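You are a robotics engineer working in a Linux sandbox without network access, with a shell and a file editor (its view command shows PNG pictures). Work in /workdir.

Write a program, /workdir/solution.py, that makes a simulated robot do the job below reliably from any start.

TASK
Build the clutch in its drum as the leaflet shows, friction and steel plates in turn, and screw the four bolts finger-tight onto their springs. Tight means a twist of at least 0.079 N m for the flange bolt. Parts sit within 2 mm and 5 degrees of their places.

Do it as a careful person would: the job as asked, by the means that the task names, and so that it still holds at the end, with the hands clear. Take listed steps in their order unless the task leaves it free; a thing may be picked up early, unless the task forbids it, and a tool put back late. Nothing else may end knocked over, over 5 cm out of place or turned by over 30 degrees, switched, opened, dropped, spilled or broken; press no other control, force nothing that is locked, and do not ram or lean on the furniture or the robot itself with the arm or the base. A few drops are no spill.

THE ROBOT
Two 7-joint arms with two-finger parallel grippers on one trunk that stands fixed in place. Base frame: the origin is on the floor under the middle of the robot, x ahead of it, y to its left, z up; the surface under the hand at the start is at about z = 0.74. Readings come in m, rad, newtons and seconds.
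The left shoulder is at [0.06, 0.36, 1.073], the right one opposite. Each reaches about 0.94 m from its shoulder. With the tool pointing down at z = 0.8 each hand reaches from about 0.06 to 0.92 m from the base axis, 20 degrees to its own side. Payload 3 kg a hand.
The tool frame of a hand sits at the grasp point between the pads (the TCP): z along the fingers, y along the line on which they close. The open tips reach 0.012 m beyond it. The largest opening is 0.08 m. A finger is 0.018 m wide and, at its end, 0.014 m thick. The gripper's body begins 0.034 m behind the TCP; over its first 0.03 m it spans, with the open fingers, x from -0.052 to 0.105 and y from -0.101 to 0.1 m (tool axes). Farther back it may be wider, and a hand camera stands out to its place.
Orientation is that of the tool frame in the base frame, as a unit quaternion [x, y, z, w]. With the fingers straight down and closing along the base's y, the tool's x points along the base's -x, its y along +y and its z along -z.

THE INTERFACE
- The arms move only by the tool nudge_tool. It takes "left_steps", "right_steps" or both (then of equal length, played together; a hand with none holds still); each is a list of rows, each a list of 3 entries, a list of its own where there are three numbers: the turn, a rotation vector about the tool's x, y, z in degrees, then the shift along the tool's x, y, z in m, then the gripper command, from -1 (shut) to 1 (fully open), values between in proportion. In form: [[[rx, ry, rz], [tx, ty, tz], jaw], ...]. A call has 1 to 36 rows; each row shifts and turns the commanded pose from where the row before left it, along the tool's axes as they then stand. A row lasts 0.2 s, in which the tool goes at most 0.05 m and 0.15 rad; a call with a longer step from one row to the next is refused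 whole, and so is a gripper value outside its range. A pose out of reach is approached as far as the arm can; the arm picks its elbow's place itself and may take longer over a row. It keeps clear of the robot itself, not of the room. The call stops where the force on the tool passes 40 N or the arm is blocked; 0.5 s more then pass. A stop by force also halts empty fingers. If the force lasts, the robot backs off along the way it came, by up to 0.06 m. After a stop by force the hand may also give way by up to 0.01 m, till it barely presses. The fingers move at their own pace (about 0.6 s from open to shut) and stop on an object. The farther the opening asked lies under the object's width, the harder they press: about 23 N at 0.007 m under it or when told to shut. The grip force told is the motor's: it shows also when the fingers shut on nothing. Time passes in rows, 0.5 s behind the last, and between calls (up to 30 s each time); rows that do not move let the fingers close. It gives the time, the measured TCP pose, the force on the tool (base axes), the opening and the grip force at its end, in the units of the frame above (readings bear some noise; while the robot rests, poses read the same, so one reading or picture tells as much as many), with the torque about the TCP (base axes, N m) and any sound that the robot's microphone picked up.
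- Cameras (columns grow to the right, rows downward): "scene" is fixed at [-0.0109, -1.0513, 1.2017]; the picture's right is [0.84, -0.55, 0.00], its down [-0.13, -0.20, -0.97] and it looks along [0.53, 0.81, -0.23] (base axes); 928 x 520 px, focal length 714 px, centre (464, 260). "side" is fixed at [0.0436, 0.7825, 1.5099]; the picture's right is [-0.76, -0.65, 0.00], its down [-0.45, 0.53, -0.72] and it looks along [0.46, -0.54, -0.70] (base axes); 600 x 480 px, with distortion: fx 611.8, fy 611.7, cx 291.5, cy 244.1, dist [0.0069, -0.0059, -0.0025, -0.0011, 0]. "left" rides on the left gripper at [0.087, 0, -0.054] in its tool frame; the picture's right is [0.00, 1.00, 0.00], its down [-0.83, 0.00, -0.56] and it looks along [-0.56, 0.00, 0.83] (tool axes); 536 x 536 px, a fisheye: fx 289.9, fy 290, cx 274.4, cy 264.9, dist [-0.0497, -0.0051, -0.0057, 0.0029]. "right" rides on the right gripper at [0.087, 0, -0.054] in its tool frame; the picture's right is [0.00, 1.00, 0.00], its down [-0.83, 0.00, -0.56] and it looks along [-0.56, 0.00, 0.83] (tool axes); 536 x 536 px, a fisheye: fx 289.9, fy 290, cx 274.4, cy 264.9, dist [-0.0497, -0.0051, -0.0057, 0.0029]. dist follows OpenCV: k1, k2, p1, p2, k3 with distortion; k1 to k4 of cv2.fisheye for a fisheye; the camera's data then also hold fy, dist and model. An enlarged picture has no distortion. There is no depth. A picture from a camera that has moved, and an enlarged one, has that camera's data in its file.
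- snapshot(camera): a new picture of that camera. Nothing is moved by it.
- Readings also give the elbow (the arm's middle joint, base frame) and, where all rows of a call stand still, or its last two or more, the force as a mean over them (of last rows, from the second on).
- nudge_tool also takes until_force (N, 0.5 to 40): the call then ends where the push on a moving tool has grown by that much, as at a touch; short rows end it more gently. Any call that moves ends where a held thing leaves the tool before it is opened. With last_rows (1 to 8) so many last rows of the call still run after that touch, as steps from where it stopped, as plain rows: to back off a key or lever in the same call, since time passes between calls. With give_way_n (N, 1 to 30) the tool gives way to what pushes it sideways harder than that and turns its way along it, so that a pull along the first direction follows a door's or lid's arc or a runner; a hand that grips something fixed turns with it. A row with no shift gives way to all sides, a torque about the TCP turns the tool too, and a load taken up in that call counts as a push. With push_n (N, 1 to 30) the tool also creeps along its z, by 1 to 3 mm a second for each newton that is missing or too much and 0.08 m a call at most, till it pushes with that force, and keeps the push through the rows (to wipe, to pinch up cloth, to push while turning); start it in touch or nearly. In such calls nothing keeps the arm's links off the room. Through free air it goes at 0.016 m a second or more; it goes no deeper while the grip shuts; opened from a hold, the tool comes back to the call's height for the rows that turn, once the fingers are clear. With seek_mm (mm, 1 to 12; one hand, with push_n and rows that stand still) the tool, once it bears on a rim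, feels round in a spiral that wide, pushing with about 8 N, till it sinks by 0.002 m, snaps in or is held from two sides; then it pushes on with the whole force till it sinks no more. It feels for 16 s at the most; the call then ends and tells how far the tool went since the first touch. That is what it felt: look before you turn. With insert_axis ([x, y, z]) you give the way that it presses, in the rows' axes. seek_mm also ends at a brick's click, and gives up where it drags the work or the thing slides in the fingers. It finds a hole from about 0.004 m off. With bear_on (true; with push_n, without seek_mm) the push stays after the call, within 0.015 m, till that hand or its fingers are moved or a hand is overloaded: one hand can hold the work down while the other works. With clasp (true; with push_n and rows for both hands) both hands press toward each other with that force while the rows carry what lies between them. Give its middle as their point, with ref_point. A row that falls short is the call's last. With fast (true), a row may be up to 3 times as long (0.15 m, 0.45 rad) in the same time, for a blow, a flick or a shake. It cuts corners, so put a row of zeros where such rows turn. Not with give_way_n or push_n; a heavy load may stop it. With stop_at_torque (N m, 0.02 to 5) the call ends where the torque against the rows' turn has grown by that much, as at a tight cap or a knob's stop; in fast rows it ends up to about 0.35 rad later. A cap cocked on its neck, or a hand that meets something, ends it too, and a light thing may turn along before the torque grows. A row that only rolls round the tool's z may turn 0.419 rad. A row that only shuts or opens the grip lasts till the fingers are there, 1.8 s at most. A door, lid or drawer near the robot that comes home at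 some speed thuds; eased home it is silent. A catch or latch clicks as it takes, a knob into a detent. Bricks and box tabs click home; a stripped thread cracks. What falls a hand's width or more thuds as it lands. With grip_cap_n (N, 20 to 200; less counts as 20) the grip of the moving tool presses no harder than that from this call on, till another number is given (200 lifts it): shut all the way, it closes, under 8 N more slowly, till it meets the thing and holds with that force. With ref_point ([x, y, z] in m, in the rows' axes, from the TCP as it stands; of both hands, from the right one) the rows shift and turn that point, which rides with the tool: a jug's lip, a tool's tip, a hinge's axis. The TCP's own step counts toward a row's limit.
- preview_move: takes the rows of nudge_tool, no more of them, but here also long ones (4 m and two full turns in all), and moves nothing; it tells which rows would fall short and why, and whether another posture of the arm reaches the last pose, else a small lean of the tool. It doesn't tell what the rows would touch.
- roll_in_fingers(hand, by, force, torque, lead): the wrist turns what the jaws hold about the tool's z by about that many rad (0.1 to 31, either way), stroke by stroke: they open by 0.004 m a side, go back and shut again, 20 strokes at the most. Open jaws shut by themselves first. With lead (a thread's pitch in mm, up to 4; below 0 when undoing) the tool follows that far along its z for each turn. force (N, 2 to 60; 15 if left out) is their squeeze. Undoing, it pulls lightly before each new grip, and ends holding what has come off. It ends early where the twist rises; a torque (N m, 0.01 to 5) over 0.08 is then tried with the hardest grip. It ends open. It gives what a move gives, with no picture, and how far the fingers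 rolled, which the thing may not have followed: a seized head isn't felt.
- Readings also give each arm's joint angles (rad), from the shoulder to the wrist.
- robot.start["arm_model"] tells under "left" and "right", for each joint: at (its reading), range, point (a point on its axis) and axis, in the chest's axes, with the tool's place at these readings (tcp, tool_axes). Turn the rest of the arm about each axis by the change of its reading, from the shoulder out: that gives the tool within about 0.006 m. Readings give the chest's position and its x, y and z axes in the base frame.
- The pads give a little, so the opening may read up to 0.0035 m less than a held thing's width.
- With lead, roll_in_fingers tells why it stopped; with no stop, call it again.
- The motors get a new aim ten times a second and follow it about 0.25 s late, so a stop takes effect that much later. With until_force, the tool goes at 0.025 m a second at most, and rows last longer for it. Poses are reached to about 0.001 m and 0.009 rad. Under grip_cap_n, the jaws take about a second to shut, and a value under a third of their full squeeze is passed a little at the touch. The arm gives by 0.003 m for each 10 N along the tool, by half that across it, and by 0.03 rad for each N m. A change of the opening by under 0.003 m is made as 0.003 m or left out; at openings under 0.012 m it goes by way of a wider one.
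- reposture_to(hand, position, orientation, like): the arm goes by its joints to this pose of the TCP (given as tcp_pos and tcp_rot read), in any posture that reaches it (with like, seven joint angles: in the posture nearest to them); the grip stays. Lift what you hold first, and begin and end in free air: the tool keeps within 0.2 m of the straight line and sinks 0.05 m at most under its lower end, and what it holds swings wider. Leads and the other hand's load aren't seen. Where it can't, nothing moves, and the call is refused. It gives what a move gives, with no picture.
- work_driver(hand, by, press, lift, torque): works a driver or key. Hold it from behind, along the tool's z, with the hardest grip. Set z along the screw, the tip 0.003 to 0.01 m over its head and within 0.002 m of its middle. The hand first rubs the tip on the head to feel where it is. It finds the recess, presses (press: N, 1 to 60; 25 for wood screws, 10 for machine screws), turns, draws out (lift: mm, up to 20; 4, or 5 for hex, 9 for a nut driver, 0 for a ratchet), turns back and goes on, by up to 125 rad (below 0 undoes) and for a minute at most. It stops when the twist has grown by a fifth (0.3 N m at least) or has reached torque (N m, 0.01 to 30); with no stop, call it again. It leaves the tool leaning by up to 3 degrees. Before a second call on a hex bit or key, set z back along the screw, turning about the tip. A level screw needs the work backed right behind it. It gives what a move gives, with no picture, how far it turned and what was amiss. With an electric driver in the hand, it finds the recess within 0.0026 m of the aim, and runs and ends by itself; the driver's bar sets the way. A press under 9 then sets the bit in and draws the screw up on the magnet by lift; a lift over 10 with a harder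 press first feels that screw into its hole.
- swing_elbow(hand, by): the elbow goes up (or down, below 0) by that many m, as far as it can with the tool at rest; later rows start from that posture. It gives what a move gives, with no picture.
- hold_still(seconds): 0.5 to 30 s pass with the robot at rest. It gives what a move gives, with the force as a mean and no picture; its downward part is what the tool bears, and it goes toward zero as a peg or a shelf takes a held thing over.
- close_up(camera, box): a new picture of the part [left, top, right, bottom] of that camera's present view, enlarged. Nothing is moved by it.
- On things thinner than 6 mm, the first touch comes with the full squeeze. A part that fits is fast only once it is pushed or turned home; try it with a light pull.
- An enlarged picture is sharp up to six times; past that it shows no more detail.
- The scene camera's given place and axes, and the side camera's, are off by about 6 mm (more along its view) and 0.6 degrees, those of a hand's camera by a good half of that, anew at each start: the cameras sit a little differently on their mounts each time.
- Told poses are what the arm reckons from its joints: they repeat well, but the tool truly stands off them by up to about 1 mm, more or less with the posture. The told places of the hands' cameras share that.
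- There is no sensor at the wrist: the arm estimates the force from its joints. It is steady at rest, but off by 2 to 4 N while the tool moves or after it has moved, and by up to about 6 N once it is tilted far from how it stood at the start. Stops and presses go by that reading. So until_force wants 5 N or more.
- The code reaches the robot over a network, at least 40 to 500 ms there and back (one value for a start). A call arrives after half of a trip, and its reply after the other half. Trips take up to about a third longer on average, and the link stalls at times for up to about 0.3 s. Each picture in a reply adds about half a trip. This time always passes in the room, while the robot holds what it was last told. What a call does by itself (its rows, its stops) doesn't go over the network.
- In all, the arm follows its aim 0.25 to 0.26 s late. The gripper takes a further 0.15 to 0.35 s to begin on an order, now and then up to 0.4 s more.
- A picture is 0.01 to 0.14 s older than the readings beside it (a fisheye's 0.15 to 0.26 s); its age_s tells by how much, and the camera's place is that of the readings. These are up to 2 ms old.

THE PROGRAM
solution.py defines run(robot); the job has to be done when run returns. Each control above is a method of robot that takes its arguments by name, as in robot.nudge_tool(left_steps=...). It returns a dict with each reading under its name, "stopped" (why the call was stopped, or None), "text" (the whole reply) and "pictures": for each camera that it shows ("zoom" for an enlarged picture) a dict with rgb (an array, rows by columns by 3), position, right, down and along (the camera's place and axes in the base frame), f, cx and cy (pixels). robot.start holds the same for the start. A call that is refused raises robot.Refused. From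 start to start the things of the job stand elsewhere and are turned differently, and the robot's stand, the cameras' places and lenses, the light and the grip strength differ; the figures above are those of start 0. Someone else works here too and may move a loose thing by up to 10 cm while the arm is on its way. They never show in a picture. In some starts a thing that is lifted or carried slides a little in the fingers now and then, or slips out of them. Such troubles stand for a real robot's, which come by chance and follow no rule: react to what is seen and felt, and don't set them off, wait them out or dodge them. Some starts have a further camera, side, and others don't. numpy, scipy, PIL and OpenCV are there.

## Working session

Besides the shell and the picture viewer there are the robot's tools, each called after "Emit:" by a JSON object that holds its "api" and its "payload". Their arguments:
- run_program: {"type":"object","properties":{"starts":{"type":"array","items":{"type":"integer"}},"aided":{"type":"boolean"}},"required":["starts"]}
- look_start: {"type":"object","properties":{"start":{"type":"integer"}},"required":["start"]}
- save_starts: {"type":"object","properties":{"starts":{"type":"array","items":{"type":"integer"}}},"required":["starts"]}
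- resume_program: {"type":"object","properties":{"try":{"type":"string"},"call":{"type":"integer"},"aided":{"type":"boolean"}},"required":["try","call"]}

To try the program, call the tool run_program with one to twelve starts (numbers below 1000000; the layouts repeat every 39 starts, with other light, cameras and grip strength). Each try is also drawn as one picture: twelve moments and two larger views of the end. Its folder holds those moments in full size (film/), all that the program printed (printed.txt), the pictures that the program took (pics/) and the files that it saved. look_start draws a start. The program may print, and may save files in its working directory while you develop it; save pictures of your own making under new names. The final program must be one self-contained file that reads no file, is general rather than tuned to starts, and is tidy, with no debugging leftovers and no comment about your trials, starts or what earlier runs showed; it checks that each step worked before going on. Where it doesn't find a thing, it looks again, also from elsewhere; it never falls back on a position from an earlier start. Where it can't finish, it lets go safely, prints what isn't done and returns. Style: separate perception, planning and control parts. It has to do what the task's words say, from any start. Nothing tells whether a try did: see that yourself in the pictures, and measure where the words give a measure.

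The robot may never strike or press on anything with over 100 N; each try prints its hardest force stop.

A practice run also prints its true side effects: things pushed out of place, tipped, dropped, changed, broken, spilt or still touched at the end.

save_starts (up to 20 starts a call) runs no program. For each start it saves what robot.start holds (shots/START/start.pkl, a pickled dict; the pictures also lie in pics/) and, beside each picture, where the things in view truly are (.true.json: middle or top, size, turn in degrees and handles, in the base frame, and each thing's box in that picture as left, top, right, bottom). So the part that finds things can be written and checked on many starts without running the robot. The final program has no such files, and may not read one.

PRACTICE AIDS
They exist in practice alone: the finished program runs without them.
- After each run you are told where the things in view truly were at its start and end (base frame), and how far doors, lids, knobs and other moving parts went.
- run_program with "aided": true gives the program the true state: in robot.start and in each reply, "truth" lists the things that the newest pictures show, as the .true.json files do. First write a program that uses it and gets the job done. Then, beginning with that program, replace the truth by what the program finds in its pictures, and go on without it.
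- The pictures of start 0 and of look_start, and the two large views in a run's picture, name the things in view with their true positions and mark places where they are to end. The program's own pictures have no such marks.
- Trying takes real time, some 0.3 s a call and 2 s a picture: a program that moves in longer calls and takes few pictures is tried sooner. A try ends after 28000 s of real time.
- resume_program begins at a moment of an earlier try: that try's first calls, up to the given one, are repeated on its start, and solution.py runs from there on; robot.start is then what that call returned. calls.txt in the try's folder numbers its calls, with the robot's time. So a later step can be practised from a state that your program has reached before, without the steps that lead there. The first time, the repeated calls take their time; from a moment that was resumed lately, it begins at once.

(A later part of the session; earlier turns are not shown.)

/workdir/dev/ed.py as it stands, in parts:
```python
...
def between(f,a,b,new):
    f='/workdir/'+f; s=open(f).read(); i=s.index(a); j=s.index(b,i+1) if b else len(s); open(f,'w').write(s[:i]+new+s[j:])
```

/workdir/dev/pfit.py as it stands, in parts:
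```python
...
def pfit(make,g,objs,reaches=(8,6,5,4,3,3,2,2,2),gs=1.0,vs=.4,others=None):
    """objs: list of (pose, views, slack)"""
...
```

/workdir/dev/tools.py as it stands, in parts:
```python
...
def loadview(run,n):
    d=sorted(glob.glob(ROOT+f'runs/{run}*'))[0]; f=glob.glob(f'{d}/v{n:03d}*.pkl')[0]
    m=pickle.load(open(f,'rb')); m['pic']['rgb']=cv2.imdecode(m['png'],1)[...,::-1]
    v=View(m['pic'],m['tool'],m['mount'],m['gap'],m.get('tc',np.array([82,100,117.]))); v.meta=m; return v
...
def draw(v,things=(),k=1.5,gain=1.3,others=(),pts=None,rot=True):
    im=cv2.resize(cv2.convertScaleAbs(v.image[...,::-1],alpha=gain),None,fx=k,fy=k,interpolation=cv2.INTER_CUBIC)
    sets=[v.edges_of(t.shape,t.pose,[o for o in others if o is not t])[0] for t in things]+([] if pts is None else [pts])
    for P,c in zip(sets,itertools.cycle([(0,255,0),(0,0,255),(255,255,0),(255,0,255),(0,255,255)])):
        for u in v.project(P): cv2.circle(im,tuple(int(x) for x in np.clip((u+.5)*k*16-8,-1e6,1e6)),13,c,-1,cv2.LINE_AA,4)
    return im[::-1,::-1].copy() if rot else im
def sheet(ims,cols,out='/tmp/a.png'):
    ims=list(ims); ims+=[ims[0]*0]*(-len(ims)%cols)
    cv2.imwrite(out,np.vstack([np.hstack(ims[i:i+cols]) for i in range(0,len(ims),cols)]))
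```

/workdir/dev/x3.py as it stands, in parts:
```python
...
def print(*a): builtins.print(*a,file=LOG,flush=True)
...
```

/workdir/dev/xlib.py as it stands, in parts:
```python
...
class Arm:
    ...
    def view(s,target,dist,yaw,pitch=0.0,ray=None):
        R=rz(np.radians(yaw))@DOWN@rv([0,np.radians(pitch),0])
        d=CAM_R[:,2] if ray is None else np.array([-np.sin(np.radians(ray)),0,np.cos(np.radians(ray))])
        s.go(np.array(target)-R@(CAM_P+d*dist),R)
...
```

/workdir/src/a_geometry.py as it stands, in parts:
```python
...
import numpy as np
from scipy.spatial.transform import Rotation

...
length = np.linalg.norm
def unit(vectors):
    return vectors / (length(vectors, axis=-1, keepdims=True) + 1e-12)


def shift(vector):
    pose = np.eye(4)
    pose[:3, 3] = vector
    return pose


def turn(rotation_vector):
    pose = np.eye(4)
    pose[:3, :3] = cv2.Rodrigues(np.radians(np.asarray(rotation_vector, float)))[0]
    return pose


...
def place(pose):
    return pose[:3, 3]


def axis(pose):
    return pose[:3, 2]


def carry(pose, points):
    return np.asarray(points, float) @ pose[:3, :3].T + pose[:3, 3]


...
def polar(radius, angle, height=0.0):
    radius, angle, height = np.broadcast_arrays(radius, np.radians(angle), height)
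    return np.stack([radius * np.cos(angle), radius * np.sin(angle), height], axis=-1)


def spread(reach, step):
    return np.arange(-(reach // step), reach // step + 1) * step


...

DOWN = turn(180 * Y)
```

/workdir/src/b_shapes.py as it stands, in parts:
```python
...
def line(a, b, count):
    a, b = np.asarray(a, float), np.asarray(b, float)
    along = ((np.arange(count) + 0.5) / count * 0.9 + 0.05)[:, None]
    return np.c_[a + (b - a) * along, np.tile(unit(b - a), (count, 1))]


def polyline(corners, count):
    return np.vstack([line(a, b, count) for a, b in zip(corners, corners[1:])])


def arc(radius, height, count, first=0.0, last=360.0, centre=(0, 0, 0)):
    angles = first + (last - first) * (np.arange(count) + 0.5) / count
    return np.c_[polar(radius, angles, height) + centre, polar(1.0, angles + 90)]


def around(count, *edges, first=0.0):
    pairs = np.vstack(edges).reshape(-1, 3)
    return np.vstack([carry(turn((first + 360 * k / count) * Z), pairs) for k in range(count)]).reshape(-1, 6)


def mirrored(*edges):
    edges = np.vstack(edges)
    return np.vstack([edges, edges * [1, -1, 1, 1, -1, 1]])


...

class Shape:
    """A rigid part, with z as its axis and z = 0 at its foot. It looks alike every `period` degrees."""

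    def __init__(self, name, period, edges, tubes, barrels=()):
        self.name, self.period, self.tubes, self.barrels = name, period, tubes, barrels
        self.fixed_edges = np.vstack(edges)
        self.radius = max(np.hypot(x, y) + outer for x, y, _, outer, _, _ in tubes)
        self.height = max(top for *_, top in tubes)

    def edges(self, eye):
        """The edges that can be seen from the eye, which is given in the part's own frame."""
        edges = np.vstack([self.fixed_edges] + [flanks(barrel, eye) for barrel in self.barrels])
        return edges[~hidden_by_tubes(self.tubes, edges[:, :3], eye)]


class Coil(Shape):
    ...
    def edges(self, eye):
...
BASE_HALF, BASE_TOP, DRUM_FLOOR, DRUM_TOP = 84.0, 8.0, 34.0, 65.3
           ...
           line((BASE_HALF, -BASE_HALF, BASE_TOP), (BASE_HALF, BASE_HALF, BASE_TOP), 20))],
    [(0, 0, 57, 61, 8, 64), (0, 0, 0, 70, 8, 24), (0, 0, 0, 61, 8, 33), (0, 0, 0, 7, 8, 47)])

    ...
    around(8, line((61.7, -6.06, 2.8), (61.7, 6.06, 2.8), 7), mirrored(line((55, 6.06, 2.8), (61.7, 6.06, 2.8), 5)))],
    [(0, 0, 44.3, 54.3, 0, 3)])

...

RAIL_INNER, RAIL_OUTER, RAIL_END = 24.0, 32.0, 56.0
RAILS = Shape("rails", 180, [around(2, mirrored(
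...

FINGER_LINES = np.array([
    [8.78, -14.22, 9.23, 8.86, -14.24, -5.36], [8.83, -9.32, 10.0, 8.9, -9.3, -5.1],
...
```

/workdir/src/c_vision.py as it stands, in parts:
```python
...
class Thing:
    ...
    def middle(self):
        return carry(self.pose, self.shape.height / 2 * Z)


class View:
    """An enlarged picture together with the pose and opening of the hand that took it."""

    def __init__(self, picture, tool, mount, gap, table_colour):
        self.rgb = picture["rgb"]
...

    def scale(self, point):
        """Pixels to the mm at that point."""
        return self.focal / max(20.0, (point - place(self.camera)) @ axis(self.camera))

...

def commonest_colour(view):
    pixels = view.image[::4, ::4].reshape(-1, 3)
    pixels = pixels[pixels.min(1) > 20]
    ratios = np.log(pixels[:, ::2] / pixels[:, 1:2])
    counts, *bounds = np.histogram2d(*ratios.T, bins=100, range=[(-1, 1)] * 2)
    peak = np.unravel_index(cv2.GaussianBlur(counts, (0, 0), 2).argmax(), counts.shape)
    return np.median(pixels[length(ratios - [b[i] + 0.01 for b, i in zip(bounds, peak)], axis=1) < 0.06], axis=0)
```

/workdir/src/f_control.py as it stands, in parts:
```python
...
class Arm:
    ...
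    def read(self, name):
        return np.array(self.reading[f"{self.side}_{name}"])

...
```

View /tmp/a.png

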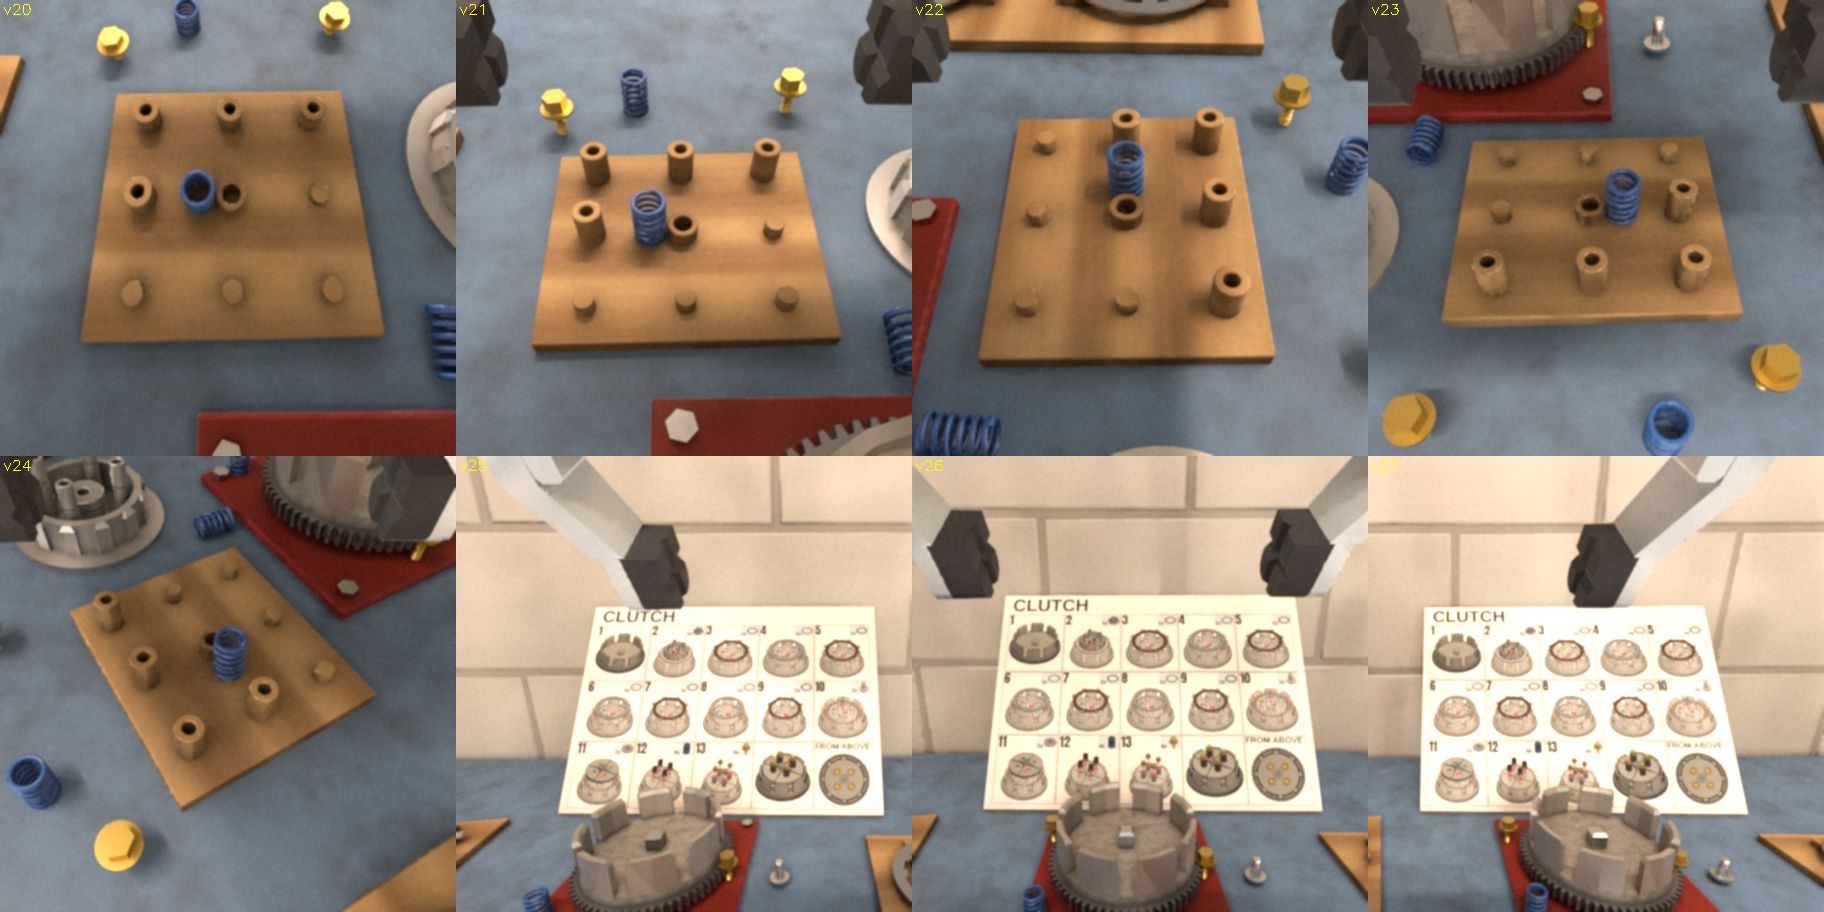

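```bash
cd /workdir && cat dev/pfit.py; cat > /tmp/t.py <<'E'
exec(open('/workdir/dev/tools.py').read())
V=[loadview('015',n) for n in range(20,28)]
def tri(*uv):
    A=np.zeros((3,3));b=np.zeros(3)
    for x,y in uv:
        k=int(x//456+4*(y//456)); v=V[k]; u=(455.5-np.array([x%456,y%456]))/.85-.5
        d=unit(v.camera[:3,:3]@np.r_[(u-v.centre)/v.focal,1]); M=np.eye(3)-np.outer(d,d); A+=M; b+=M@place(v.camera)
    return np.linalg.solve(A,b)
print('corners')
for c in [((117,93),(562,156),(1235,117),(1742,314)),((340,91),(796,152),(1275,356),(1442,319)),((384,335),(841,338),(979,359),(1473,142)),((81,341),(532,346),(1019,120),(1702,138))]: print(tri(*c))
print('sockets')
for c in [((145,110),(593,150),(1209,117),(1696,257)),((229,108),(680,149),(1220,190),(1592,259)),((313,107),(767,147),(1232,280),(1487,262)),((137,191),(586,211),(1126,118),(1684,189)),((231,193),(682,224),(1126,207),(1588,205))]: print(tri(*c))
print('pegs')
for c in [((320,191),(773,226),(1127,297),(1500,208)),((333,288),(787,295),(1025,299),(1507,153)),((232,290),(686,297),(1036,211),(1587,152)),((132,293),(584,301),(1046,139),(1669,149))]: print(tri(*c))
print('leaflet')
for c in [((559,812),(983,810),(1420,811)),((884,815),(1323,811),(1748,814)),((874,605),(1294,596),(1704,605)),((597,607),(1005,596),(1425,607))]: print(tri(*c))
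E
python /tmp/t.py
```

```text
exec(open('/workdir/dev/tools.py').read())
_h=hidden_by_tubes; _c={'on':None}
def hidden_by_tubes(*a,**k):
    if _c['on'] is not None: return _c['on']
    _c['last']=_h(*a,**k); return _c['last']
_fl=flanks
def flanks(b,eye):
    x,y,radius,foot,top=b; to_eye=eye[:2]-(x,y); half=np.degrees(np.arccos(min(1.0,radius/(length(to_eye)+1e-9))))
    return np.vstack([line(r+foot*Z,r+top*Z,8) for r in polar(radius,bearing(to_eye)+np.array([-half,half]))+(x,y,0)])
def pfit(make,g,objs,reaches=(8,6,5,4,3,3,2,2,2),gs=1.0,vs=.4,others=None):
    """objs: list of (pose, views, slack)"""
    g=np.array(g,float); n=len(g); N=n+sum(6+3*len(o[1]) for o in objs); x=np.zeros(N)
    W=np.concatenate([np.ones(n)/np.square(gs)]+[np.r_[1/np.square(o[2]),np.full(3*len(o[1]),1/vs**2)] for o in objs])*20
    for reach in reaches:
        H=np.diag(W); b=-W*x; i=n; out=[]
        for T,views,_ in objs:
            for k,v in enumerate(views):
                idx=np.r_[np.arange(n),i+np.arange(6),i+6+3*k+np.arange(3)]
                def f(y):
                    P=shift(y[-3:])@T@shift(y[n:n+3])@turn(y[n+3:n+6]); s=make(g+y[:n]); E=s.edges(place(inverse(P)@v.camera))
                    return carry(P,E[:,:3]),E[:,3:]@P[:3,:3].T,Thing(s,P)
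                _c['on']=None; P,Tn,th=f(x[idx]); _c['on']=_c['last']
                off,nr,ok=v.edge_offsets(P,Tn,reach); ok&=v.clear(P); u=v.project(P)
                J=np.array([((v.project(f(x[idx]+1e-3*e)[0])-u)*nr).sum(1)/1e-3 for e in np.eye(len(idx))]).T
                w=ok/(1+(off/(.3*reach))**2)**2; H[np.ix_(idx,idx)]+=J.T@(J*w[:,None]); b[idx]+=J.T@(w*off); _c['on']=None
                out.append((v,th,np.median(abs(off[ok]))))
            i+=6+3*len(views)
        x+=np.linalg.solve(H,b)
    print(np.round(g+x[:n],2).tolist()); print(' res',np.array([o[2] for o in out]),'z',np.array([o[1].pose[2,3] for o in out]))
    return g+x[:n],out
def spin(T,period,step): return [T@turn(a*Z) for a in np.arange(-period/2,period/2,step)]
corners
[573.97  11.37 747.67]
[573.13 145.89 747.61]
[687.56 147.16 747.19]
[689.3   12.59 747.  ]
sockets
[591.61  33.67 768.01]
[590.84  78.74 767.7 ]
[590.29 123.86 767.8 ]
[631.38  33.9  767.43]
[631.01  79.51 756.45]
pegs
[630.54 124.3  754.75]
[670.45 124.92 754.88]
[670.93  80.04 754.6 ]
[671.8   34.76 754.81]
leaflet
[904.7  328.01 743.54]
[894.51 -93.22 744.53]
[1043.86  -95.01 1004.67]
[1054.22  324.2  1003.87]
```

```bash
cd /workdir && python - <<'E'
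import sys; sys.path.insert(0,'dev'); from ed import *
sub('src/a_geometry.py','''def spread(reach, step):''','''def span(first, last, step):
    """Numbers from first to last that lie at most `step` apart."""
    return np.linspace(first, last, int(np.ceil(abs(last - first) / step)) + 1)


def spread(reach, step):''')
sub('src/a_geometry.py','''DOWN = turn''','''def raised(pose, height):
    return shift(height * Z) @ pose


def spun(pose, period, step):
    """The pose turned about its own axis in steps, all through one period."""
    return [pose @ turn(angle * Z) for angle in np.arange(0, max(period, step), step)]


DOWN = turn''')
between('src/b_shapes.py','class Shape:','    def edges(self, eye):','''def tube_skin(x, y, inner, outer, foot, top, step=0.9):
    hoops = [(radius, height) for radius in span(inner, outer, step) for height in (foot, top)]
    hoops += [(outer, height) for height in span(foot, top, step)]
    return np.vstack([polar(radius, span(0, 360, 57 * step / (radius + 0.1)), height)
                      for radius, height in hoops]) + (x, y, 0)


def box_skin(low, high, step=0.9):
    sides = [span(a, b, step) for a, b in zip(low, high)]
    faces = [np.meshgrid(*[side[[0, -1]] if side is flat else side for side in sides]) for flat in sides]
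    return np.vstack([np.stack(face, axis=-1).reshape(-1, 3) for face in faces])


class Shape:
    """A rigid thing, with z as its axis and z = 0 at its foot. It looks alike every `period` degrees.

    Its tubes hide what lies behind them, its barrels show as two flanks, and its skin is what a hand can hit.
    """

    def __init__(self, name, period, edges, tubes=(), barrels=(), bumps=()):
        self.name, self.period, self.tubes, self.barrels = name, period, tubes, barrels
        self.fixed_edges = np.vstack(edges)
        self.skin = np.vstack([tube_skin(*tube) for tube in tubes] + list(bumps))
        self.hull = self.skin[ConvexHull(self.skin).vertices]
        self.radius, self.height = length(self.hull[:, :2], axis=1).max(), self.hull[:, 2].max()
        self.small = self.radius < 20

''')
sub('src/a_geometry.py','from scipy.spatial.transform','from scipy.spatial import ConvexHull\nfrom scipy.spatial.transform')
sub('src/b_shapes.py','''(0, 0, 0, 61, 8, 33), (0, 0, 0, 7, 8, 47)])''','''(0, 0, 0, 61, 8, 33), (0, 0, 0, 7, 8, 47)],
    bumps=[tube_skin(0, 0, 57, 63, 8, DRUM_TOP), tube_skin(0, 0, 69, 72, 8, 24),
           box_skin((-BASE_HALF, -BASE_HALF, 0), (BASE_HALF, BASE_HALF, BASE_TOP))]
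    + [tube_skin(x, y, 0, 6.2, 8, 12.8) for x in (-72.8, 72.8) for y in (-72.8, 72.8)])''')
sub('src/b_shapes.py','''[(0, 0, 44.3, 54.3, 0, 3)])''','''[(0, 0, 44.3, 54.3, 0, 3)],
    bumps=[carry(way, box_skin((54, -6, 0), (61.7, 6, 3))) for way in spun(np.eye(4), 360, 45)])''')
between('src/b_shapes.py','RAIL_INNER, RAIL_OUTER','FINGER_LINES','''RIM = Shape("rim of a large part", 0, [arc(54, 0, 60)], bumps=[tube_skin(0, 0, 53, 54, -1, 0)])

BOARD_TOP, RAIL_TOP = 8.0, 16.0
RAILS = Shape("rails", 180, [around(2, mirrored(
    line((0, 24, 0), (56, 24, 0), 14), line((0, 32, 0), (56, 32, 0), 14), line((56, 24, 0), (56, 32, 0), 3)))],
    bumps=[box_skin((-56, y - 4, -8), (56, y + 4, 0)) for y in (-28, 28)])

PEGS = ([(x, y, 3.2, 6.3, BOARD_TOP, 28.0) for x, y in ((-40, -45), (-40, 0), (-40, 45), (0, -45))]
        + [(x, y, 0.0, 4.7, BOARD_TOP, 15.0) for x, y in ((40, -45), (40, 0), (40, 45), (0, 45))]
        + [(0, 0, 4.3, 6.5, BOARD_TOP, 17.0)])
PEGBOARD = Shape("pegboard", 360, [
    around(2, polyline([(57.5, -67.5, BOARD_TOP), (57.5, 67.5, BOARD_TOP), (-57.5, 67.5, BOARD_TOP)], 16)),
    *[arc(radius, top, 8, centre=(x, y, 0)) for x, y, *radii, _, top in PEGS for radius in radii if radius]],
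    PEGS, bumps=[box_skin((-57.5, -67.5, 0), (57.5, 67.5, BOARD_TOP))])

LEAFLET = Shape("leaflet", 360, [mirrored(polyline([(0, 0, 3), (0, 210, 3), (40, 210, 72.3)], 25))],
                bumps=[carry(shift(3 * Z) @ turn(30 * Y), box_skin((0, -210, 0), (3, 210, 300))),
                       box_skin((150, -210, 263), (260, 210, 264))])

''')
sub('src/c_vision.py','''        return carry(self.pose, self.shape.height / 2 * Z)
''','''        return carry(self.pose, self.shape.height / 2 * Z)

    def outline(self, margin=0.0):
        """Points round the thing, `margin` away from it."""
        corners = carry(self.pose, self.shape.hull)
        return corners + margin * unit(corners - self.middle)
''')
between('src/c_vision.py','def commonest_colour',None,'''def table_colour_in(view):
    """The table is the bluer half of a survey view."""
    pixels = view.image[::4, ::4].reshape(-1, 3)
    blueness = (pixels[:, 2] + 6) / (pixels[:, 0] + 6)
    return np.median(pixels[blueness > np.median(blueness)], axis=0)
''')
sub('src/c_vision.py','''    def scale(self, point):''','''    def point_at(self, pixels, level):
        """Where the lines of sight through the pixels meet that level."""
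        rays = ((pixels - self.centre) / self.focal) @ self.camera[:3, :2].T + axis(self.camera)
        return place(self.camera) + rays * (level - self.camera[2, 3]) / rays[..., 2:]

    def scale(self, point):''')
E
cat > /tmp/t.py <<'E'
import time; t=time.time()
exec(open('/workdir/dev/pfit.py').read()); print(time.time()-t)
V=[loadview('015',n) for n in range(20,25)]
def make(g):
    hx,hy,top,a,b,r1,R1,h1,R2,h2,r3,R3,h3,bot=g
    P=[(x*a,y*b,r1,R1,8,h1) for x,y in((-1,-1),(-1,0),(-1,1),(0,-1))]+[(x*a,y*b,0,R2,8,h2) for x,y in((1,-1),(1,0),(1,1),(0,1))]+[(0,0,r3,R3,8,h3)]
    return Sh([around(2,polyline([(hx,-hy,top),(hx,hy,top),(-hx,hy,top)],16)),*[arc(radius, top, 14, centre=(x, y, 0)) for x, y, *radii, _, top in P for radius in radii if radius]],P)
class Sh(Shape):
    def __init__(s,e,t): s.fixed_edges=np.vstack(e); s.tubes=t; s.barrels=[]
g,out=pfit(make,[57.5,67.5,8,40,45,3.2,6.3,28,4.7,15,4.3,6.5,17,0],[(shift((631,79.3,740))@turn(.7*Z),V,(3,3,.01,.01,.01,2))],reaches=(4,3,3,2,2,2))
sheet([draw(v,[t],k=.9) for v,t,_ in out[1:4]],3)
E
python /tmp/t.py
```

```text
1.0090243816375732
[57.52, 67.47, 7.93, 40.02, 45.04, 3.03, 6.69, 28.09, 4.67, 15.31, 4.4, 6.87, 17.09, 0.0]
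 res [0.34 0.31 0.28 0.3  0.31] z [740.04 739.99 739.98 740.01 740.05]
```

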